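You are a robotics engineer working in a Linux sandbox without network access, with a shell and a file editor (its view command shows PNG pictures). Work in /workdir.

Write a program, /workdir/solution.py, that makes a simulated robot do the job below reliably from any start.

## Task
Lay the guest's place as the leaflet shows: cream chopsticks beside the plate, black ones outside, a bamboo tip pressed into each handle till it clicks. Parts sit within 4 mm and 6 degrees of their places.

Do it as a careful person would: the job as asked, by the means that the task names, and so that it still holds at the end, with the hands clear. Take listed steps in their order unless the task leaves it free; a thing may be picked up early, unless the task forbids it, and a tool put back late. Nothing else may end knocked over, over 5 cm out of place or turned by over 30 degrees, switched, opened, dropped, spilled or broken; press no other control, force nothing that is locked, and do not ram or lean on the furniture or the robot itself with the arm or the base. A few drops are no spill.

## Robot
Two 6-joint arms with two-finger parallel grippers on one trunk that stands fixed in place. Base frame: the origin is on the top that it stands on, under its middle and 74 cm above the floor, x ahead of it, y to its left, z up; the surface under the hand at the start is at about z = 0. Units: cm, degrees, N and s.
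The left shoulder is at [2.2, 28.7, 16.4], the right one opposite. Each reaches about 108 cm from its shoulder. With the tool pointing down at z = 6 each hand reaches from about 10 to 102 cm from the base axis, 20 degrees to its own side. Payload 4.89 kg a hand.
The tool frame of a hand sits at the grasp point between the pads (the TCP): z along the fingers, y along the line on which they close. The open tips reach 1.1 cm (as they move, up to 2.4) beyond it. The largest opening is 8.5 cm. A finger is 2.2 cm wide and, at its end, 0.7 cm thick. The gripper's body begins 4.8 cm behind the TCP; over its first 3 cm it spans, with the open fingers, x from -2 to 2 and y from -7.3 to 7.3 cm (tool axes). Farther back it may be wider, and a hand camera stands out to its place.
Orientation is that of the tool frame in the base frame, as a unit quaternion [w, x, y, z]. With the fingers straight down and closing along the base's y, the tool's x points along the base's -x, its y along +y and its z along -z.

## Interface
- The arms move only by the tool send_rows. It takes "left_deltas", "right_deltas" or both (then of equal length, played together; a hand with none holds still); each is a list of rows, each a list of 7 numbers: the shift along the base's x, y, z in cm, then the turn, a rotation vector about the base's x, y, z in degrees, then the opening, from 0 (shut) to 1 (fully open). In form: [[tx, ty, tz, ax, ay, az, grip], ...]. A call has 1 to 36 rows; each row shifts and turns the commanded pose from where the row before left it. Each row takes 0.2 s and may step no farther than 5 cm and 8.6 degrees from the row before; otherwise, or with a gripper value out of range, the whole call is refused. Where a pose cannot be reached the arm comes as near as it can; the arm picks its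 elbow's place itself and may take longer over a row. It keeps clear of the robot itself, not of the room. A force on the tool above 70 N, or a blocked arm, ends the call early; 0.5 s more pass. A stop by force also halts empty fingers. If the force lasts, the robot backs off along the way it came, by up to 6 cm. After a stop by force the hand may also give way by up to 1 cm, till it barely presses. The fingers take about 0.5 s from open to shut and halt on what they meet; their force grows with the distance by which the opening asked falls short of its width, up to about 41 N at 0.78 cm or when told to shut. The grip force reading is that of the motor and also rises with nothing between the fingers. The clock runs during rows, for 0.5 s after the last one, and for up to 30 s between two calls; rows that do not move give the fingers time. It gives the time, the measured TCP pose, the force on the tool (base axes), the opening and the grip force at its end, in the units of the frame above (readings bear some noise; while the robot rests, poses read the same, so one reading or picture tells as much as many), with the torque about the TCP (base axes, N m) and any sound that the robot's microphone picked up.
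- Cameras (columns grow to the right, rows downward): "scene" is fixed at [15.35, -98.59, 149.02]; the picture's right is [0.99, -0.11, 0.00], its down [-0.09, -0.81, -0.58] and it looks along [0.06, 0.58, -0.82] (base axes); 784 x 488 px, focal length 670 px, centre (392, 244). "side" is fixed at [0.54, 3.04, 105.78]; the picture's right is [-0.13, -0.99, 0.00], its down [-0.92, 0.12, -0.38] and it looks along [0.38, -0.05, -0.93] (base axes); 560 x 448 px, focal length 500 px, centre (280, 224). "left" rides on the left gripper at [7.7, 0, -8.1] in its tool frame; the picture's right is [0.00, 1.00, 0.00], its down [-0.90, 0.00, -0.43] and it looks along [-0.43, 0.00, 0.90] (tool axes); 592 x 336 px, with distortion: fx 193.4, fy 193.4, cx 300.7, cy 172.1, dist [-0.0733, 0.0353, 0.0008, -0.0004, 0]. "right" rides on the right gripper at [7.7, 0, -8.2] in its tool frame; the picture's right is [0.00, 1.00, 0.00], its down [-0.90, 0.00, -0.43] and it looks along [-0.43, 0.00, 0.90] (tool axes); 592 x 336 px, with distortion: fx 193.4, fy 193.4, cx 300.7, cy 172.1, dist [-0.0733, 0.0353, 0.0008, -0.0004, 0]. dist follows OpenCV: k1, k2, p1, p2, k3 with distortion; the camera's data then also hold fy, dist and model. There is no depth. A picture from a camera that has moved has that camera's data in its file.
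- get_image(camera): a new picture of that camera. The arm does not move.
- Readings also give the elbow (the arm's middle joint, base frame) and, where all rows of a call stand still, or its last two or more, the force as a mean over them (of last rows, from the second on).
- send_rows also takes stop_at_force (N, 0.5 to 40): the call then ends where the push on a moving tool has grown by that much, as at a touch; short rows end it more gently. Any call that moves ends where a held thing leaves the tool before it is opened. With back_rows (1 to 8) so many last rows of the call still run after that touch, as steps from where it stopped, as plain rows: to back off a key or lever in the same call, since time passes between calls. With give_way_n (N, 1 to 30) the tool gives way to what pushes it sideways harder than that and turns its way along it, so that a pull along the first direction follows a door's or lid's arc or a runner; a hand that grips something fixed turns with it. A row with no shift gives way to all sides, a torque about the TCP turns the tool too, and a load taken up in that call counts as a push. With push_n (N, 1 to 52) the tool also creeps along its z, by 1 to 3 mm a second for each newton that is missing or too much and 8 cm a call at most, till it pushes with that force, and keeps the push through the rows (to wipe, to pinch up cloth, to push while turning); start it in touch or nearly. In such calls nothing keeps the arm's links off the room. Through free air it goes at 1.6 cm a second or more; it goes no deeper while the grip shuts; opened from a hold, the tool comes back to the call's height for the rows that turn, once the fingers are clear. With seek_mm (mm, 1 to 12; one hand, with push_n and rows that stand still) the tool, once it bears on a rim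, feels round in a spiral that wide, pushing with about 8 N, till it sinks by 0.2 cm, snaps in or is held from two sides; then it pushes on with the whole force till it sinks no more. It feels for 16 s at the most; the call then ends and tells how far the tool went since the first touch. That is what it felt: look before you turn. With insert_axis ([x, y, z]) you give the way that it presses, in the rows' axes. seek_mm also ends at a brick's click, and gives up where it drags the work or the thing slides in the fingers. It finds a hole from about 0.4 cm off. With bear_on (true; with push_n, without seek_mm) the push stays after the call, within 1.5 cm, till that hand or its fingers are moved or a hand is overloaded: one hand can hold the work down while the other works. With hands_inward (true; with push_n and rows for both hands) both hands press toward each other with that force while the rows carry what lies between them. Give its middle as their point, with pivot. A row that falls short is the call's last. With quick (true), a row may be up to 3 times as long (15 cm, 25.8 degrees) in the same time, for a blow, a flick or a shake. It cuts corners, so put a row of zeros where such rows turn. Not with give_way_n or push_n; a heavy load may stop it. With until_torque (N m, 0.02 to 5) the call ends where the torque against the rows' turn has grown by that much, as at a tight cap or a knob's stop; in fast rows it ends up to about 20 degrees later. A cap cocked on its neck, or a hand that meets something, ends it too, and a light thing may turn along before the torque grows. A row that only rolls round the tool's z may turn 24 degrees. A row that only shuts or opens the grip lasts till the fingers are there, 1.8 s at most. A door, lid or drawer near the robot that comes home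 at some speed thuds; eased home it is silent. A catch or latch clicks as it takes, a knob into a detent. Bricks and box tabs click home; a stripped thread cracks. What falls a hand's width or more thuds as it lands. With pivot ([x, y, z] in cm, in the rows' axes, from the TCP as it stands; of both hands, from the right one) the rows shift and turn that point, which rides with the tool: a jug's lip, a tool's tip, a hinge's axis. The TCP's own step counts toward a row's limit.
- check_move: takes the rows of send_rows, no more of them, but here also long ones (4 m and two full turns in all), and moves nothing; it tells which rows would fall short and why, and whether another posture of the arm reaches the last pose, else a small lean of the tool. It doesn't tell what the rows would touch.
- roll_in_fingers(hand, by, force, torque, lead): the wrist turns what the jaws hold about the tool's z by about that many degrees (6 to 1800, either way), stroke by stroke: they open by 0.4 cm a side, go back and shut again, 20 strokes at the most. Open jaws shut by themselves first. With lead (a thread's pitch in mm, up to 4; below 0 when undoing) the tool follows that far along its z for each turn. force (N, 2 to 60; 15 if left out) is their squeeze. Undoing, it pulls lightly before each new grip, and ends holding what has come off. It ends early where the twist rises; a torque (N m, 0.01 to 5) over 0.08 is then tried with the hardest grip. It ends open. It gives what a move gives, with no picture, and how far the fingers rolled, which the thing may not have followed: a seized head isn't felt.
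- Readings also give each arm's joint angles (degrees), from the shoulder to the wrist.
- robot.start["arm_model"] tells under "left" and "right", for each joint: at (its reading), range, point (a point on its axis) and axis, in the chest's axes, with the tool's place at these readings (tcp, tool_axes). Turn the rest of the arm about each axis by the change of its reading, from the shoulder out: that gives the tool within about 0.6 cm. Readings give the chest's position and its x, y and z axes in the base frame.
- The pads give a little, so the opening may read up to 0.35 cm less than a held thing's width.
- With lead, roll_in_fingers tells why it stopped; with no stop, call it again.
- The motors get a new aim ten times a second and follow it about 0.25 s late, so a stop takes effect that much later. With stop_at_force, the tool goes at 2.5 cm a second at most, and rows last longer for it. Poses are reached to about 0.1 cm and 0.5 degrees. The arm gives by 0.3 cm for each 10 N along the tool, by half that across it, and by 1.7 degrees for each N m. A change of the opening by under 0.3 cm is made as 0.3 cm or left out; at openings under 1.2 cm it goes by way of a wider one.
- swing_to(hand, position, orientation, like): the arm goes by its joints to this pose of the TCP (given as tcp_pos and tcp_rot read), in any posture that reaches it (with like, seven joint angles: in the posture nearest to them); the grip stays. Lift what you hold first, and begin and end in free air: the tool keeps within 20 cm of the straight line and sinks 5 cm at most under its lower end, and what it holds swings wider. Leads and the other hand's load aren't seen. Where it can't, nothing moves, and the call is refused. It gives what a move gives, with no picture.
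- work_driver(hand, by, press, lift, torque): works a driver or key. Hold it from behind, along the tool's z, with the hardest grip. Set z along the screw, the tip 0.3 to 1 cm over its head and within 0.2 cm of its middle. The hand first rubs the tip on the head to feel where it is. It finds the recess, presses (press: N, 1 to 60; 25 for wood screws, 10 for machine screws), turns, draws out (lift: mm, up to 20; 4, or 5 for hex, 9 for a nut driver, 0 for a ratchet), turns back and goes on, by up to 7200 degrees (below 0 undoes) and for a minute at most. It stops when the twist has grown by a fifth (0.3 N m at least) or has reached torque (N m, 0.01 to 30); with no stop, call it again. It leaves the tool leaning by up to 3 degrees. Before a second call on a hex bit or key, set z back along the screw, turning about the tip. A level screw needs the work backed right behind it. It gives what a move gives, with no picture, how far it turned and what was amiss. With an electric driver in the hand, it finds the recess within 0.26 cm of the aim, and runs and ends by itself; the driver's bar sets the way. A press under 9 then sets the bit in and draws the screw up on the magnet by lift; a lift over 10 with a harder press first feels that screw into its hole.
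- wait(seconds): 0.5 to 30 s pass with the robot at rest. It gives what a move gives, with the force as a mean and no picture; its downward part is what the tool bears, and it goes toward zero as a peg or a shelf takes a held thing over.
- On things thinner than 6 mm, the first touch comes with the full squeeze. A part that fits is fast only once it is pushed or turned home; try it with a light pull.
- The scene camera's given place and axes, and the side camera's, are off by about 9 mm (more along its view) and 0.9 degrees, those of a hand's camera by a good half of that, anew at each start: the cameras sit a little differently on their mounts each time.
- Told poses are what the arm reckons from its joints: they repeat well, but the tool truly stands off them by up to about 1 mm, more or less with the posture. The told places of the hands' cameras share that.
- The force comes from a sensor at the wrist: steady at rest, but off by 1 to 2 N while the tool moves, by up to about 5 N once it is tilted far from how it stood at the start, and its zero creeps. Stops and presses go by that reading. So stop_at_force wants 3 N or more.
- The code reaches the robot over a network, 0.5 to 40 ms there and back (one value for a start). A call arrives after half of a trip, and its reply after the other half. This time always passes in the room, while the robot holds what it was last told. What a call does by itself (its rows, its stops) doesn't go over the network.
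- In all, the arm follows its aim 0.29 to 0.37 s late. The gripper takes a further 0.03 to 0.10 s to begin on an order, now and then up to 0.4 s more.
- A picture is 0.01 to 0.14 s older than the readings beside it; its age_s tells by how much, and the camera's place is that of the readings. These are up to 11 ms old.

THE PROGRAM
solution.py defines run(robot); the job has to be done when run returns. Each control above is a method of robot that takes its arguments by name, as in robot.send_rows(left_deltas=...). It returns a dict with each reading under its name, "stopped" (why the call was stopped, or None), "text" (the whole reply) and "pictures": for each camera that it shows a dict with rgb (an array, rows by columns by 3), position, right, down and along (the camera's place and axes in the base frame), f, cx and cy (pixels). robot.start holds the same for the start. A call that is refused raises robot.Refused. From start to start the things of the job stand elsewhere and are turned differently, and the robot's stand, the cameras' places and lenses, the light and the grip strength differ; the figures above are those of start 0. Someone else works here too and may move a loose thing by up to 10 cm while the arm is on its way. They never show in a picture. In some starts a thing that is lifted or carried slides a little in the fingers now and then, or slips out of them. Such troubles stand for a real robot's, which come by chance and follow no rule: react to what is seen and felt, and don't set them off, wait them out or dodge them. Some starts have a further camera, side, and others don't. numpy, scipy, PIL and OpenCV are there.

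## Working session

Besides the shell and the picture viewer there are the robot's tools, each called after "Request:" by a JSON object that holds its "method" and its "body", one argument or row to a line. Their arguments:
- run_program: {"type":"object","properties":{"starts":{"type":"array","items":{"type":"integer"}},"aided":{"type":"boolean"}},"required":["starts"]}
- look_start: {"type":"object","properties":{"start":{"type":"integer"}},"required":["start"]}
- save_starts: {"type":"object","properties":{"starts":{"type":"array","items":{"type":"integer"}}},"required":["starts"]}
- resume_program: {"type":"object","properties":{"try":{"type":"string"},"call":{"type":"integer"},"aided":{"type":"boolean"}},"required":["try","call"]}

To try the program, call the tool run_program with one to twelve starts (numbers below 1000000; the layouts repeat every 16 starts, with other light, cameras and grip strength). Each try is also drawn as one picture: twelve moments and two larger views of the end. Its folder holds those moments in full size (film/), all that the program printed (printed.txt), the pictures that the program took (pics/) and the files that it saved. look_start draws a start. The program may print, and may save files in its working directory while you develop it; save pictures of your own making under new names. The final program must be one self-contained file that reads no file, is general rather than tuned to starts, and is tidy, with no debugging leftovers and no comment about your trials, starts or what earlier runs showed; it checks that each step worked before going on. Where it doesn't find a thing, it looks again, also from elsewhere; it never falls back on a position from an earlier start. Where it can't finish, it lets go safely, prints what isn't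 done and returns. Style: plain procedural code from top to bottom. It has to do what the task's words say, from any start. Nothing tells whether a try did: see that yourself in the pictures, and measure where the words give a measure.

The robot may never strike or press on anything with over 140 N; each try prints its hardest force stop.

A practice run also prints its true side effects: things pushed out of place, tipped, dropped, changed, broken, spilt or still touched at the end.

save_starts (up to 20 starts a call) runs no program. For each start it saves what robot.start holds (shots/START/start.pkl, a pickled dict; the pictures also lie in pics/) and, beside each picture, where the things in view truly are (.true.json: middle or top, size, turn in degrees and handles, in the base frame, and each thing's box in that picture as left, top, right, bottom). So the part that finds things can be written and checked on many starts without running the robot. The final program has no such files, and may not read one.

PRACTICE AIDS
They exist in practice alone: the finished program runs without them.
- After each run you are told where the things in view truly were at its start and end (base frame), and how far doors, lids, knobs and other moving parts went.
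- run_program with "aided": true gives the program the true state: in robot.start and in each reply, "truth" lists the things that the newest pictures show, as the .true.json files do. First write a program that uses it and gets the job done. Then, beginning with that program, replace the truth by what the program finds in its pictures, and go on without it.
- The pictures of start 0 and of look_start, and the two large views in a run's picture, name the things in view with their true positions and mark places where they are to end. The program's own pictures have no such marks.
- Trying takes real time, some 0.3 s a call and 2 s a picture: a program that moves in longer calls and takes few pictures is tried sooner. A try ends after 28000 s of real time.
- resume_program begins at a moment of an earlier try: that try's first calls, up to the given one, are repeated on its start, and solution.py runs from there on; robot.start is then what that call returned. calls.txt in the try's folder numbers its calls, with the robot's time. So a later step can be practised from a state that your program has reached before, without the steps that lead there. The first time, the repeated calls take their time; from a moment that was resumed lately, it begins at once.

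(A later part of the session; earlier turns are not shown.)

```bash
cd /workdir/dev; cat p3_things.py p4_search.py
```

```text
# ---------------------------------------------------------------- the things

def layers(view, kind):
    """For each pixel, from 0 to 255, how much its colour is that of the kind of thing; then its colour."""
    if kind not in view.layers:
        red, green, blue = np.moveaxis(np.log((cv2.GaussianBlur(view.rgb, (0, 0), 0.6) + 8) / (view.grey + 8)), -1, 0)
        redness, blueness, spread, faint, full = COLOURS[kind]
        tint = np.hypot(red - green - redness, blue - green - blueness) / spread
        likeness = np.clip((green - faint) / (full - faint), 0, 1) / (1 + tint ** 4)
        if kind in RESTS:  # its glaze flares white, where the board's flares pink
            likeness = np.maximum(likeness, np.clip((view.rgb.min(2) - 170) / 70, 0, 1) * (view.rgb[..., 1] > view.rgb[..., 0] - 10))
        view.layers[kind] = np.dstack([255 * likeness, view.rgb]).astype(np.uint8)
    return view.layers[kind]


def outline(kind, eye):
    """A thing's edges as seen from the eye, in its own frame.

    Gives points, the edges' directions (anticlockwise round the thing) and weights: 1 where the thing's
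    colour ends at a side, 3 where it does at an end, 0 on other edges.
    """
    length, width, height, radius = SHAPES[kind]
    edges = []
    for angle in range(0, 360, 8) if radius else ():
        bare = kind == "plate" or heading(angle) @ eye < radius + 0.15 * eye[2]
        edges += [(*(heading(angle) * r + height * UP), *heading(angle + 90), bare and r == RIMS[kind][0]) for r in RIMS[kind]]
    for side in () if radius else (-1, 1):
        forth, over = (-side, 0, 0), (0, side, 0)
        if kind == "tip":
            flank = side * np.array([eye[2], -eye[1]]) / np.hypot(eye[1], eye[2])
            shade = [0, 0.16 * abs(flank[1])]  # its dark underside makes it look higher from aside
            edges += [(x, *flank * np.interp(x, *TIP_RADII) + shade, *forth, 1) for x in np.arange(-4.0, 4.1, 0.3)]
            cap = np.array([side * (length - 0.2), 0, 0])
            across = np.cross(eye - cap, cap) / np.linalg.norm(np.cross(eye - cap, cap))
            out = np.cross(across, eye - cap) / np.linalg.norm(eye - cap)
            edges += [(*cap + 0.2 * out + y * across, *across, 3) for y in (-0.03, -0.01, 0.01, 0.03)]
            continue
        if kind == "rest":
            sides = [(end * x, side * 1.07, z, *forth, 1) for end in (-1, 1) for x, z in REST_PROFILE]
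            ends = [(side * 5.92, y, height, *over, 3) for y in (-0.6, 0.0, 0.6)]
            edges += [(side * x, y, height, *over, 0) for x in NOTCH_EDGES for y in (-0.6, 0.0, 0.6)]
        elif kind == "toppled":
            sides = [(end * x, y - 0.03 if side > 0 else -0.87, height, *forth, 1) for end in (-1, 1) for x, y in REST_PROFILE]
            ends = [(side * 5.92, y, height, *over, 3) for y in (-0.5, 0.0, 0.5)]
            edges += [(side * x, 0.5, height, *over, 0) for x in NOTCH_EDGES]
        else:
            sides = [(x, side * 0.42, height, *forth, x < FERRULE) for x in [*np.arange(-7.8, 6.8, 0.65), *np.arange(7.0, 8.2, 0.22)]]
            ends = [(side * 8.2 + 0.02, y, height, *over, 3 * (side < 0)) for y in (-0.18, -0.06, 0.06, 0.18)]
            x, z, count = FERRULE_EDGES[kind]
            edges += [(x, side * y, z, 0, 1, 0, kind == "cream") for y in np.linspace(0.01, 0.25, count)]
        for top, face_shows in ((sides, side * eye[1] > width + 0.1 * eye[2]), (ends, side * eye[0] > length + 0.1 * eye[2])):
            edges += [(*edge[:6], 0) for edge in top] + [(*edge[:2], -height, *edge[3:]) for edge in top[::2]] if face_shows else top
    edges = np.array(edges, float)
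    return edges[:, :3] - np.outer(edges[:, 2] > 0, ROUNDING[kind] * UP), edges[:, 3:6], edges[:, 6]


def edges_in(view, kind, place):
    """The thing's edges in the view: their pixels, outward normals and weights, how far the pixels move
    for each unit of displacement, and the pixels to a centimetre there."""
    points, tangents, weights = outline(kind, to_thing(place, view.at))
    seen = in_sight(view, to_base(place, points)) & ~screened(view, to_base(place, points))
    points, tangents = points[seen], tangents[seen]
    pixels, normals = crossings(view, to_base(place, points), tangents @ thing_axes(place).T)
    rates = np.array([project(view, to_base(displaced(place, *step), points)) - pixels for step in 0.01 * np.eye(5)]) * 100
    return SimpleNamespace(pixels=pixels, normals=normals, weights=weights[seen], rates=rates, along=points[:, 0],
                           scale=view.focal[0] / np.linalg.norm(to_base(place, points) - view.at, axis=1))


def standing_out(view, kind, place, trials, width):
    """For each trial displacement, how clearly the thing's colour ends within the width of its outline, plus how
    strong the picture's edges are there (each from 0 to 1)."""
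    edges = edges_in(view, kind, place)
    if len(edges.pixels) < 12:
        return np.zeros(len(trials))
    pixels = edges.pixels + np.tensordot(trials, edges.rates, 1)
    outward = edges.normals * np.maximum(width * edges.scale, 1.0)[:, None]
    step = sample(layers(view, kind), pixels - outward) - sample(layers(view, kind), pixels + outward)
    contrast = np.abs(step[..., 1]) + np.abs(step[..., 2]) + np.abs(step[..., 3])
    contrast = np.average(contrast / (contrast + 60), 1, np.maximum(edges.weights, 1))
    return contrast + (np.average(step[..., 0] / 255, 1, edges.weights) if np.count_nonzero(edges.weights) > 7 else contrast / 2)


def match(views, kind, place, slack, effort=1.0):
    """The place, within the slack (along, left, up, yaw, slope), at which the thing stands out best in the views.
    Of two places that look alike, the nearer wins."""
    dice = np.random.default_rng(0)
    for count, share, width in ((2500 * np.count_nonzero(slack), 1.0, 0.2), (3000, 0.4, 0.12), (2000, 0.15, 0.06)):
        trials = dice.uniform(-1, 1, (int(count * effort), 5)) * slack * share
        trials[0] = 0
        scores = sum(standing_out(view, kind, place, trials, width) for view in views) - 0.05 * np.hypot(*trials[:, :2].T)
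        place = displaced(place, *trials[scores.argmax()])
    return place


def trace_edges(view, edges, reach):
    """How many pixels outside the outline the picture's edges lie, and how far each is to be trusted (0 to 1)."""
    slopes = ndimage.gaussian_filter1d(profiles(view.rgb, edges.pixels, edges.normals), 3.0, axis=1, order=1)
    offsets, strength = peaks(4 * np.linalg.norm(slopes, axis=2), reach)
    return offsets, np.sqrt(np.clip((strength - 1.5) / 6, 0, 1))


def refine(views, kind, place, slack):
    """Fits the place to the edges in the pictures, to a fraction of a pixel; the outline may look a little swollen or shrunk."""
    free = np.flatnonzero(slack)
    for reach in (2.0, 1.25):
        rates, offsets = [np.zeros((0, len(free) + 1))], [np.zeros(0)]
        for view in views:
            edges = edges_in(view, kind, place)
            if len(edges.pixels):
                found, trust = trace_edges(view, edges, reach)
                rates.append(np.c_[np.sum(edges.rates[free] * edges.normals, 2).T, edges.weights > 0] * trust[:, None])
                offsets.append(found * trust)
        rates, offsets = np.vstack(rates), np.concatenate(offsets)
        fit = least_squares(lambda step: np.r_[softened(rates @ step - offsets, 0.5), 0.3 * step / np.r_[slack[free], 0.5]],
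                            np.zeros(len(free) + 1))
        place = displaced(place, *np.clip(fit.x[:-1] @ np.eye(5)[free], -slack, slack))
    return place


def clarity(view, kind, place):
    """How clearly the thing shows there, by its colour and its edges: 0.6 to 1.5 if it does."""
    return standing_out(view, kind, place, np.zeros((1, 5)), 0.18)[0]


def fit_thing(views, kind, place, slack):
    """The thing's place, within about the slack (along, left, up, yaw, slope) of the given one."""
    slack = np.array(slack, float)
    if kind in RIMS:
        slack[1], slack[3:] = slack[0], 0
    return refine(views, kind, match(views, kind, place, slack), slack)


# ---------------------------------------------------------------- searching

def likeness_at(view, kind, points):
    return sample(layers(view, kind), project(view, points))[..., 0] / 255 * in_sight(view, points)


def outside(kind, place, points):
    """How far the points lie outside the thing's footprint, and whether they lie beyond one of its ends."""
    length, width, _, radius = SHAPES[kind]
    along, across = np.abs(np.moveaxis(to_thing(place, points), -1, 0)[:2])
    return np.hypot(np.maximum(along - length, 0), np.maximum(across - width, 0)) - radius, along > length


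def search(view, kind, free):
    """Yields rough places, the likeliest first, where the view may show a thing of the kind on the free ground."""
    length, width, top, radius = SHAPES[kind]
    ground = likeness_at(view, kind, GROUND + (STORED[kind] + top) * UP).astype(np.float32)
    if kind in STICKS:  # broad patches, such as shadows, are not thin things
        ground = cv2.morphologyEx(ground, cv2.MORPH_TOPHAT, np.ones((9, 9)))
    span = CELL * np.arange(-(cells := int((np.hypot(length, width) + radius + 1) / CELL)), cells + 1)
    patch = np.stack(np.meshgrid(span, span, [0.0], indexing="ij"), -1)[:, :, 0]
    best, yaws = np.zeros(ground.shape), np.zeros(ground.shape)
    for yaw in range(0, 180, 4) if length else (0,):
        gap, beyond = outside(kind, displaced(ORIGIN, yaw=yaw), patch)
        body, band = gap <= 0, ((gap > 0.1) & (gap < 0.7)) * (1 + beyond * length / (width + 1))
        score = cv2.filter2D(ground, -1, (body / body.sum() - band / band.sum()).astype(np.float32))
        yaws[score > best] = yaw
        best = np.maximum(best, score)
    best *= free & in_sight(view, GROUND)
    while best.max() > 0.12:
        cell = np.unravel_index(best.argmax(), best.shape)
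        place = np.r_[GROUND[cell][:2], STORED[kind], yaws[cell], 0.0]
        best[outside(kind, place, GROUND)[0] < 1.2] = 0
        if showing([view], kind, place):
            yield place


def showing(views, kind, place):
    """The three nearest views that have the whole of a thin thing in sight, or most of another."""
    share = 0.93 if kind in STICKS else 0.7
    whole = [view for view in views if in_sight(view, to_base(place, outline(kind, to_thing(place, view.at))[0])).mean() > share]
    return sorted(whole, key=lambda view: np.linalg.norm(view.at - place[:3]))[:3]


def ferrule(views, kind, place):
    """How much yellower a handle looks where the place has its ferrule than just behind that."""
    patches = np.array([to_base(place, [(FERRULE + middle + x, y, 0.3) for x in np.linspace(-0.4, 0.4, 5) for y in np.linspace(-0.2, 0.2, 7)])
                        for middle in (-0.9, 0.7)])
    colours = [sample(layers(view, kind), project(view, patches)) + 8 for view in views if in_sight(view, patches).all()]
    return max((np.diff(np.log(colour[..., 2] / colour[..., 3]).mean(1))[0] for colour in colours), default=0.0)


def taper(view, place):
    """By how many pixels a tip narrows more towards its point than the place would have it."""
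    edges = edges_in(view, "tip", place)
    offsets, trust = trace_edges(view, edges, 2.0)
    thick, thin = (trust * (np.abs(edges.along - middle) < 1.3) for middle in (-1.7, 2.6))
    return offsets @ thick / (thick.sum() + 1) - offsets @ thin / (thin.sum() + 1)


def facing(views, kind, place):
    """Above zero if a handle or a tip points the way that the place has it, below zero if it lies the other way round."""
    ways = (place, turned_about(place))
    if kind == "tip":
        return sum(taper(view, ways[0]) - taper(view, ways[1]) for view in showing(views, kind, place))
    return ferrule(views, kind, ways[0]) - ferrule(views, kind, ways[1])


def doubt(views, kind, place):
    """What speaks against a long thing being there: a handle that has no ferrule, or another that runs on past its ends."""
    length, _, height, _ = SHAPES[kind]
    if kind in HANDLES:
        return 3 * max(0.4 - ferrule(views, kind, place), 0)
    beyond = np.array([to_base(place, [(end * (length + x), 0, height) for x in np.linspace(0.4, 2.0, 9)]) for end in (-1, 1)])
    return np.mean([likeness_at(view, kind, beyond).mean(1).max() for view in showing(views, kind, place)] or [1]) if length else 0.0


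def confirmed(views, kind, place):
    """Fits a thing at any height near the place, to two or more views. Gives how surely it is there, and where."""
    near = showing(views, kind, place)
    if len(near) < 2:
        return 0.0, place
    place = fit_thing(near, kind, place, (1.5, 1.2, 1.8, 4, 8 * (kind in STICKS)))
    if kind in STICKS and facing(views, kind, place) < 0:
        place = fit_thing(near, kind, turned_about(place), (1.0, 0.5, 0.8, 2, 4))
    return np.mean(sorted(clarity(view, kind, place) for view in near)[-2:]) - doubt(views, kind, place), place


def find_things(views, kind, count, free):
    """The places of up to that many things of the kind on the free ground."""
    rough, found = [], []
    for view in views:
        for place in islice(search(view, kind, free), count + 4):
            for start in (place, turned_about(place)) if kind in STICKS else (place,):
                fit = match([view], kind, start, np.array([1.5, 0.6, 0, 4, 0]), 0.3)
                rough.append((clarity(view, kind, fit) - doubt(views, kind, fit), fit))
    for score, place in sorted(rough, key=lambda entry: -entry[0])[:12 * count]:
        if score > 0.35 and all(outside(kind, known, place[None, :3])[0][0] > 1.0 for _, known in found):
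            score, place = confirmed(views, kind, place)
            on_ground = free.flat[np.linalg.norm(GROUND - place[:3], axis=2).argmin()] and 0 < place[2] < STORED[kind] + 1.5
            if score > SURE[kind] and on_ground and all(outside(kind, known, place[None, :3])[0][0] > 0.3 for _, known in found):
                found.append((score, place))
    return [place for _, place in sorted(found, key=lambda entry: -entry[0])[:count]]


def search_board(view, covered, yaws):
    """The rough place at which the board's gold lines best match the fine lines on red in the picture."""
    gold = view.rgb[..., 1] - view.rgb[..., 2]
    ridges = np.clip(cv2.GaussianBlur(gold, (0, 0), 0.8) - cv2.GaussianBlur(gold, (0, 0), 2.5), 0, 4)
    ridges *= ndimage.maximum_filter(layers(view, "board")[..., 0], 7) / 255
    ground = sample(ridges, project(view, GROUND + BOARD_TOP * UP)) * in_sight(view, GROUND + BOARD_TOP * UP)
    ground = cv2.GaussianBlur(ground, (0, 0), 1.5)
    matches = []
    for yaw in yaws:
        template = np.zeros((181, 181), np.float32)
        template[tuple(np.round(to_base(displaced(ORIGIN, yaw=yaw), gold_lines(covered)[0])[:, :2].T / CELL).astype(int) + 90)] = 1
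        score = cv2.filter2D(ground, -1, template / template.sum(), borderType=cv2.BORDER_CONSTANT)
        matches.append((score.max(), *GROUND[np.unravel_index(score.argmax(), score.shape)][:2], BOARD_TOP, yaw, 0.0))
    return np.array(max(matches)[1:])


def table_grey(views, board):
    """The colour of the table round the board."""
    ring = to_base(board, [(u, v, -BOARD_TOP) for u in range(-20, 21) for v in range(-17, 18) if abs(u) > 18 or abs(v) > 15])
    return np.median(np.vstack([sample(view.rgb, project(view, ring))[in_sight(view, ring)] for view in views]), 0)


def find_leaflet(view, board):
    """The leaflet's foot: the long edge behind the board at which the grey table turns to white paper."""
    line = np.outer(np.arange(-19, 19.1, 0.5), [0, 1, 0])
    feet = [np.array([x, board[1], 0, yaw, 0]) for x in np.arange(board[0] + 15, 70, CELL) for yaw in range(-8, 9)]
    near, far = (likeness_at(view, "cream", np.array([to_base(foot, line + [step, 0, 0]) for foot in feet])) for step in (-0.6, 0.6))
    return feet[np.median(far - near, 1).argmax()]
```

```bash
cd /workdir/dev; cat p5_plan.py p6_survey.py
```

```text
# ---------------------------------------------------------------- keeping clear

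def hand_balls(hand, pose, jaws):
    """Balls (x, y, z, radius) that cover the fingers, the gripper, its camera and the wrist."""
    half = jaws / 2
    finger = [(x * (1.1 - r), half + r, FINGER_REACH - back, r) for x in (-1, 0, 1) for back, r in ((0.4, 0.36), (1.45, 0.68), (2.6, 0.68))]
    finger += [(0, half + 1.2, -1.4, 1.1), (0, 0.7 * half + 2.3, -3.6, 1.5), (0, 0.2 * half + 4.5, -6.6, 1.9)]
    balls = np.array([(x, side * y, z, r) for x, y, z, r in finger for side in (-1, 1)]
                     + [(0, 0, -8, 3.4), (0, 0, -13, 4.4), (0, 0, -19, 4.4), (8.2, 0, -9.5, 2.8), (5, 0, -12, 2.8)], float)
    balls[:, :3] = pose[:3] + balls[:, :3] @ tool_axes(pose).T
    return np.vstack([balls, np.c_[wrist_joints(hand, pose), [5.5] * 3]])


def thing_balls(kind, place):
    length, _, height, radius = SHAPES[kind]
    size = min(height, 1.2)
    ring = [heading(angle) * (radius - size) + (size - height) * UP for angle in range(0, 360, 20)]
    points = to_base(place, ring if radius else np.outer(np.linspace(-length, length, 15), [1, 0, 0]))
    return np.c_[points, np.full(len(points), size)]


def whole(part):
    """The part, with the tip that sits in it."""
    return [part, part.mate] if part.mate and part.mate.clicked else [part]


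def part_balls(part, place):
    return np.vstack([thing_balls(each.kind, displaced(place, along)) for each, along in zip(whole(part), (0, SEATED))])


def gap_to(balls, place, shape):
    out = np.maximum(np.abs(to_thing(place, balls[:, :3])) - shape[:3], 0)
    return np.min(np.hypot(np.maximum(np.hypot(out[:, 0], out[:, 1]) - shape[3], 0), out[:, 2]) - balls[:, 3])


def clearance(job, balls, ignored=()):
    """The least distance from the balls to the leaflet, the walls, the camera pole and the parts."""
    boxes = job.fixtures + [(part.place, SHAPES[part.kind]) for part in job.parts
                            if part.place is not None and not any(part is other for other in ignored)]
    return min((gap_to(balls, *box) for box in boxes), default=np.inf)


def has_room(job, hand, pose, jaws, ignored):
    """Whether the hand fits there: the fingers by a hair, all the rest by a good margin."""
    balls = hand_balls(hand, pose, jaws)
    balls[:, 3] += np.where(balls[:, 3] > 1, 0.8, 0.1)
    span = np.linalg.norm(wrist_joints(hand, pose)[2] - shoulder(hand))
    return 15 < span < 80 and clearance(job, balls, ignored) > 0


def free_at(job, hand, pose, beside):
    """Whether the hand and its load are in free air at the pose; if asked, the load must be beside tall things, not over them."""
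    balls, load = hand_balls(hand, pose, reading(job, hand, "width")), job.load[hand]
    held = whole(load.part) if load else []
    if load:
        cargo = part_balls(load.part, riding(load.part.place, load.pose, pose))
        if beside and clearance(job, np.minimum(cargo, [np.inf, np.inf, 5.0, np.inf]), held) < 0.3:
            return False
        balls = np.vstack([balls, cargo])
    return np.min(balls[:, 2] - balls[:, 3]) > 3.2 and clearance(job, balls, held) > 0.8


def paths(job, hand, end, style):
    """Yields the free paths up, across and down to the pose, the lowest first. By style, they take a load round
    tall things (first along its own length, if need be), go straight, or make a detour by the hand's own side."""
    start, load = job.aim[hand], job.load[hand]
    for height in (6, 8, 10, 13, 17, 22, 30, 40):
        rise, fall = (moved(pose, max(height - pose[2], 0) * UP) for pose in (start, end))
        if style == "detour":
            ways = [[rise, *(moved(pose, np.r_[38, 30 * SIDE[hand], pose[2]] - pose[:3]) for pose in (rise, fall)), fall]]
        else:
            slanted = [backed(pose, max(height - pose[2], 0) / -tool_axes(pose)[2, 2]) for pose in (start, end)]
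            ways = [[rise, fall], [rise, np.r_[38.0, (rise + fall)[1:] / 2], fall], slanted]
        if style == "round":
            along = heading(load.part.place[3])
            ways.append([rise, moved(rise, 20 * along * np.sign(along @ (end - start)[:3])), fall])
        for way in ways if height >= min(start[2], end[2], 40) - 4 else ():
            if all(free_at(job, hand, pose, style == "round") for leg in zip(way, way[1:]) for pose in np.linspace(*leg, 20)):
                yield way + [end]


def travel(job, hand, *poses):
    """Goes to the first of the poses to which there is a clear way."""
    loaded = job.load[hand] is not None
    for pose in poses:
        for style in ["round"] * loaded + ["straight", "detour"]:
            for path in islice(paths(job, hand, unwound(hand, pose), style), 6):
                if reachable(job, (hand, path)):
                    return go(job, hand, *path, **({"step": 2.0, "turn": 5.0} if loaded else {}))
    raise Setback(f"the {hand} hand has no clear way")


def look_from(job, hand, poses, jaws=JAWS):
    """A view from the first of the poses that the hand can get to, with its fingers opened out of the way."""
    travel(job, hand, *(pose for pose in poses if has_room(job, hand, pose, jaws, [])))
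    set_jaws(job, hand, jaws)
    return look(job, hand)


def park(job, hand, high=False):
    pose = np.array([40.0, 10, 55, 0, 0, 0]) if high and hand == "left" else HOME[hand]
    if np.linalg.norm(job.aim[hand][:3] - pose[:3]) > 1:
        travel(job, hand, pose)


def other(hand):
    return HANDS[hand == "left"]


# ---------------------------------------------------------------- grasps, as poses about a part's middle

def pinch(along, below, tilt, yaw=0.0, roll=0.0):
    """Grips a long part from above, with the fingers' lowest corner that far below its middle."""
    depth = FINGER_REACH - (below - FINGER_HALF * abs(np.sin(np.radians(tilt)))) / np.cos(np.radians(tilt))
    axes = Rotation.from_euler("x", roll, degrees=True).as_matrix() @ tool_axes([0, 0, 0, yaw, tilt, 0])
    return backed(pose_of([along, 0, 0], axes), depth)


def rim_pinch(direction, side):
    """Grips the plate's rim from that direction, with one finger under it and one inside."""
    point = 6.9 * heading(direction) + 1.1 * UP - 1.4 * heading(direction, 38)
    return backed(np.r_[point, direction + 90 * side, 0, 52 * side], 2.4)


def righted(grasp):
    """The grip on a toppled rest, rolled about its length so far that the rest falls on its base when it is let go."""
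    _, across, up = tool_axes(grasp)[:, 1]
    roll = Rotation.from_euler("x", np.radians(RIGHTING) - np.arctan(up / across)).as_matrix()
    return pose_of(roll @ grasp[:3], roll @ tool_axes(grasp))


def grasps(kind, exact):
    """The ways to grip a part, the best first. A rest that need not be set down exactly may also be gripped askew."""
    if kind in RESTS:
        square = [(0, 25, 0), (3.2, 25, 0), (3.2, 45, 0), (0, 8, 0)]
        askew = [(along, 25, roll * side) for roll in (10, 18) for along in (0, 3.2) for side in (1, -1)]
        return [pinch(along * sign, SHAPES[kind][1] - 0.75 - abs(roll) / 80, tilt, yaw, roll)
                for along, tilt, roll in square + askew * (not exact) for sign, yaw in ((1, 0), (-1, 180))]
    if kind in HANDLES:
        return [pinch(along, 0.45, tilt, yaw) for along in (0, 2.5, -2.5) for yaw in (0, 180) for tilt in (8, 22, -8)]
    if kind == "cup":
        return [np.array([0, 0, 1.2, yaw, tilt, 0]) for tilt in (0, 15) for yaw in (0, -45, 45, -90, 90, -135, 135, 180)]
    return [rim_pinch(direction, side) for direction in range(-180, 180, 20) for side in (1, -1)]


def tip_grasps(tip):
    """The ways to grip a tip: slanted on its tray, nearly upright if it may lie flat, and elsewhere along it after a setback."""
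    along = (0.35, 0.35, 1.9, -0.6)[tip.setbacks % 4]
    slanted = [pinch(along, 1.05, tilt, 0, roll) for tilt in (20, 10) for roll in (0, 18, -18)]
    upright = [pinch(along, 0.7, 6, 0, roll) for roll in (0, 10, -10)]
    return slanted + upright if tip.place[2] == STORED["tip"] and not tip.setbacks else upright + slanted


def usable(job, hand, grasp, part, place):
    """The hand's poses before and at this grip of the part, if there is room for both."""
    pose = carried(grasp, ORIGIN, place)
    poses = [backed(pose, 4.5), pose]
    return poses if all(has_room(job, hand, p, OPENING[part.kind], [part, part.mate]) for p in poses) else None


def target(job, goal, turn=0.0):
    u, v, height, yaw, slope = goal
    return np.r_[to_base(job.board, [u, v, height]), job.board[3] + yaw + turn, slope]


def plan_carry(job, part, goal):
    """Picks the hand, the grasp and, for a part that looks the same turned, its turn on the board.

    After setbacks with the part, it goes on to the next best ways.
    """
    turns = {"rest": (0, 180), "toppled": (0, 180), "cup": range(0, 360, 45), "plate": range(0, 360, 20)}.get(part.kind, (0,))
    for hand in HANDS if part.kind in RIMS else HANDS[::-1]:
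        park(job, other(hand), high=part.place[1] > 25)
        set_jaws(job, hand, OPENING[part.kind])
        options = []
        for rank, grasp in enumerate(grasps(part.kind, goal is part.goal)):
            take = usable(job, hand, grasp, part, part.place)
            for turn in turns if take else ():
                leave = usable(job, hand, righted(grasp) if part.kind == "toppled" else grasp, part, target(job, goal, turn))
                if leave:
                    swing = abs(unwound(hand, take[1])[3] - unwound(hand, leave[1])[3])
                    stray = sum(np.hypot(*(backed(p[1], 24)[:2] - job.board[:2])) for p in (take, leave))
                    tight = moved(take[1], 0.7 * heading(bearing(shoulder(other(hand)) - take[1][:3])))
                    path = [backed(take[1], 10), tight, moved(tight, 2 * UP), moved(leave[1], 10 * UP), leave[1], backed(leave[1], 10)]
                    options.append((swing / 60 + (stray / 8 if part.kind == "plate" else rank), grasp, turn, path))
        options.sort(key=lambda option: option[0])
        best = list(islice((option for option in options[:50] if reachable(job, (hand, option[3]))), 1 + part.setbacks // 2))
        if best:
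            return hand, *best[-1][1:3]
    raise Setback(f"no hand can take the {part.name}")


def joining_place(job, spot):
    """Where a handle that lies at this spot is held for the joining."""
    place = target(job, spot)
    return moved(place, (BOARD_TOP + JOINING_HEIGHT - displaced(place, SEATED)[2]) * UP)


def spare_spots(job, part):
    """Spots on the board's free half, turned to suit the arms, that have room for the part, and for a handle's tip."""
    yaws = (0, -45, -90) if part.kind == "toppled" else (-90, -45, 0)
    spots = [(-7, v, SHAPES[part.kind][2], yaw - job.board[3], 0) for yaw in yaws for v in (0, 5, -7.5)]
    spans = (0, SEATED) if part.mate else (0,)
    return [spot for spot in spots if all(
        clearance(job, thing_balls(part.kind, displaced(target(job, spot), along)), [part]) > 2 for along in spans)]


def plan_joining(job, tip):
    """Picks the spot for the joining, the hand that brings the tip, its grasp, its pose for the push on the tip's point,
    and the other hand's hold on the handle. The spot is the handle's own place, unless that keeps leading to setbacks."""
    handle = tip.mate
    holds = [pinch(-2.5, 0.45, -8), pinch(-2.5, 0.55, -20), pinch(-2.5, 0.55, 22, 180), pinch(-4.5, 0.55, -25)]
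    for spot in [handle.goal] * (tip.setbacks < 3) + spare_spots(job, handle):
        place = joining_place(job, spot)
        for hand in HANDS if 35 < wrap(place[3]) < 170 else HANDS[::-1]:
            helper = other(hand)
            park(job, helper)
            set_jaws(job, hand, OPENING["tip"])
            set_jaws(job, helper, OPENING[handle.kind])
            for grasp in tip_grasps(tip):
                push = pinch(SHAPES["tip"][0] + FINGER_HALF + 0.6, 1.1, 0, 0, grasp[5])
                take, wait, leave = (usable(job, hand, grasp, tip, at) for at in
                                     (tip.place, displaced(place, SEATED + 3.6), displaced(place, SEATED)))
                behind = usable(job, hand, push, tip, displaced(place, ENTERED))
                if not (take and wait and leave and behind and reachable(job, (hand, [moved(take[0], 8 * UP), take[1]]))):
                    continue
                pressed = carried(push, ORIGIN, displaced(place, SEATED - 1.2))
                for hold in holds:
                    keep = usable(job, helper, hold, handle, target(job, spot))
                    if keep and reachable(job, (hand, [moved(wait[1], 8 * UP), wait[1]]),
                                          (helper, [moved(keep[1], 8 * UP), keep[1], carried(hold, ORIGIN, place)]),
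                                          (hand, [leave[1], behind[1], pressed, backed(pressed, 5.5)]),
                                          (helper, [keep[1], backed(keep[1], 8)])):
                        return spot, hand, grasp, push, hold
    raise Setback(f"the hands cannot bring the {tip.name} to its handle")


# ---------------------------------------------------------------- looking the table over

def sight(views, kind, place, slack):
    """The place of a part that should be about there."""
    place = fit_thing(views, kind, place, slack)
    if max(clarity(view, kind, place) for view in views) < 0.5:
        raise Setback(f"no {kind} part is where one was expected")
    return place


def sight_board(job, view):
    board, _, count = fit_board([view], job.board, job.mount[view.hand], job.covered, FREE_BOARD)
    if count < 25 or np.hypot(*(board - job.board)[:2]) > 1.0:
        raise Setback("the board has moved")
    job.board = board


def error(job, part, place):
    """How far a part at this place is from where it belongs; a turn counts by how far it shifts the ends."""
    goal = target(job, part.goal)
    turn = wrap(place[3] - goal[3], 180 if part.kind == "rest" else 360)
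    return max(np.hypot(*(place - goal)[:2]), abs(np.radians(turn)) * SHAPES[part.kind][0] / 2)


def inspect(job, hand, part, tolerance):
    """Looks down on a part that has been laid. True if it is in its place; a second view settles any doubt."""
    yaws = job.board[3] + part.goal[3] + np.arange(0, 360, 90 if part.kind in RIMS else 180)
    yaws, views = sorted(yaws, key=lambda yaw: heading(yaw) @ (part.place - job.board)[:3]), []
    tolerance += 0.12 * (part.kind == "rest")  # its frame holds it more exactly than it can be seen
    for behind, turns in ((2, yaws), (4, yaws[1:] + yaws[:1])):
        views.append(look_from(job, hand, [camera_pose(part.place[:3] + 21 * UP - behind * heading(yaw), yaw, tilt)
                                           for yaw in turns for tilt in (15, 0)]))
        sight_board(job, views[-1])
        for view in views[:-1]:
            fit_board([view], job.board, job.mount[hand], job.covered, FREE_CAMERA)
        part.place = sight(views, part.kind, part.place, (2.5, 1.0, 0, 5, 0))
        for tip in whole(part)[1:]:
            tip.place = displaced(part.place, SEATED)
        if error(job, part, part.place) < tolerance:
            return True
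    return False


def find_board(job, hand):
    """Finds the board from high up. Its gold lines tell which side is the guest's; once parts cover them, it is
    taken not to have turned about."""
    yaws = job.board[3] + np.arange(-44, 45, 2) if job.covered else np.arange(-180, 180, 2)
    for x, y, yaw in ((30, 0, 0), (28, 10, -30), (28, -10, 30)):
        view = look_from(job, hand, [camera_pose([x, y, 46], yaw, tilt) for tilt in (8, 0)])
        board, mount = search_board(view, job.covered, yaws), job.mount[hand]
        board, _, count = fit_board([view], board, mount, job.covered, FREE_BOARD if mount.any() else FREE_BOTH, (5, 3, 1.5))
        if count > 0.35 * len(gold_lines(job.covered)[0]):
            job.board = board
            return view
    raise Setback("the board is not to be seen")


def calibrate(job, hand):
    """Turns and shifts the hand above the board, which shows just how the camera sits on it."""
    views = [look_from(job, hand, [np.r_[job.board[0], job.board[1] + out * SIDE[hand], 15, yaw * SIDE[hand], 0, 0]])
             for out, yaw in ((0, -90), (-11, 0), (11, 0), (0, 90))]
    board, mount, count = fit_board(views, job.board, np.zeros(6), (), FREE_BOTH, (12, 8, 5, 3, 1.5))
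    if count < 350:
        raise Setback(f"the {hand} camera does not see the board's lines")
    job.board, job.mount[hand], job.grey[hand] = board, mount, table_grey(views, board)


def note_fixtures(job, view):
    """What the hands must keep off: the leaning leaflet, the wall on the left, and the camera pole with its clamp."""
    leaflet = displaced(find_leaflet(view, job.board), slope=63)
    job.fixtures = [(displaced(leaflet, 14.8), (15, 28, 0.1, 0)), (np.array([30, job.board[1] + 106, 0, 0, 0]), (100, 50, 100, 0)),
                    (ORIGIN, (8.5, 5.5, 12.5, 0)), (ORIGIN, (0, 0, 100, 3))]
    job.table = to_thing(np.r_[leaflet[:4], 0], GROUND)[..., 0] < -0.5
    for foot in (ORIGIN, *map(shoulder, HANDS)):
        job.table &= np.linalg.norm(GROUND[..., :2] - foot[:2], axis=2) > 9


def settled(job, part, place):
    """The place, at the exact height and slope of the part's tray or of its place on the board if it is near those."""
    goal = target(job, part.goal)
    for height, slope in ([(goal[2], goal[4])] if error(job, part, place) < 1.0 else []) + [(STORED[part.kind], 0.0)]:
        if abs(place[2] - height) < (0.55 if part.kind in STICKS else 0.25) and abs(place[4] - slope) < 4.5:
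            return np.r_[place[:2], height, place[3], slope]
    return place


def find_parts(job, views):
    """Looks for each part that is still to lay where it was last seen, and for the others all over the table."""
    loose = [part for part in job.parts if not (part.done or part.clicked)]
    for part in loose:
        if part.place is not None:
            score, place = confirmed(views, part.kind, part.place)
            part.place = settled(job, part, place) if score > SURE[part.kind] else None
    for kind in ("plate", "cup", "rest", *STICKS):
        for part in job.parts:
            if part.clicked:
                part.place = None if part.mate.place is None else displaced(part.mate.place, SEATED)
        missing = [part for part in loose if part.kind == kind and part.place is None]
        taken = [outside(part.kind, part.place, GROUND)[0] > 0.6 for part in job.parts
                 if part.kind in (kind, "plate", "cup") and part.place is not None]
        taken += [outside("rest", target(job, job.parts[0].goal), GROUND)[0] > 1.0] if kind == "tip" else []
        places = find_things(views, kind, len(missing), np.all([job.table, *taken], 0)) if missing else []
        for part, place in zip(missing, sorted(places, key=lambda place: np.hypot(*(place - job.board)[:2]))):
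            part.place = settled(job, part, place)


def sweep(job, hand, vantages):
    """Views from those of the places that the hand can get to."""
    park(job, other(hand))
    if not job.mount[hand].any():
        calibrate(job, hand)
    views = []
    for ahead, out, height, yaw in vantages:
        point = np.array([job.board[0] + ahead, job.board[1] + out * SIDE[hand], height])
        with suppress(Setback):
            views.append(look_from(job, hand, [camera_pose(point, yaw * SIDE[hand] + turn, 8) for turn in (0, 180)]))
    return views


def survey(job):
    """Finds the board, checks the parts that have been laid, and finds the others, from further places if need be."""
    park(job, "right")
    if not job.mount["left"].any():
        find_board(job, "left")
        calibrate(job, "left")
    overview = find_board(job, "left")
    if not job.fixtures:
        note_fixtures(job, overview)
    for part in job.parts:
        if part.kind == "tip":
            part.done = part.clicked and part.mate.done
        elif part.done:
            part.done, part.place = False, target(job, part.goal)
            with suppress(Setback):
                part.done = inspect(job, "left", part, TOLERANCE)
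    if all(part.done for part in job.parts):
        return
    views, job.close_ups = job.close_ups + sweep(job, "left", SWEEPS[0]), []
    for hand, vantages in zip(("right", "left", "right", "left", "right"), (SWEEPS[0], SWEEPS[1], SWEEPS[1], SWEEPS[2], SWEEPS[2])):
        views += sweep(job, hand, vantages)
        find_parts(job, views)
        if all(part.place is not None for part in job.parts):
            return
    raise Setback("not found: " + ", ".join(part.name for part in job.parts if part.place is None))
```

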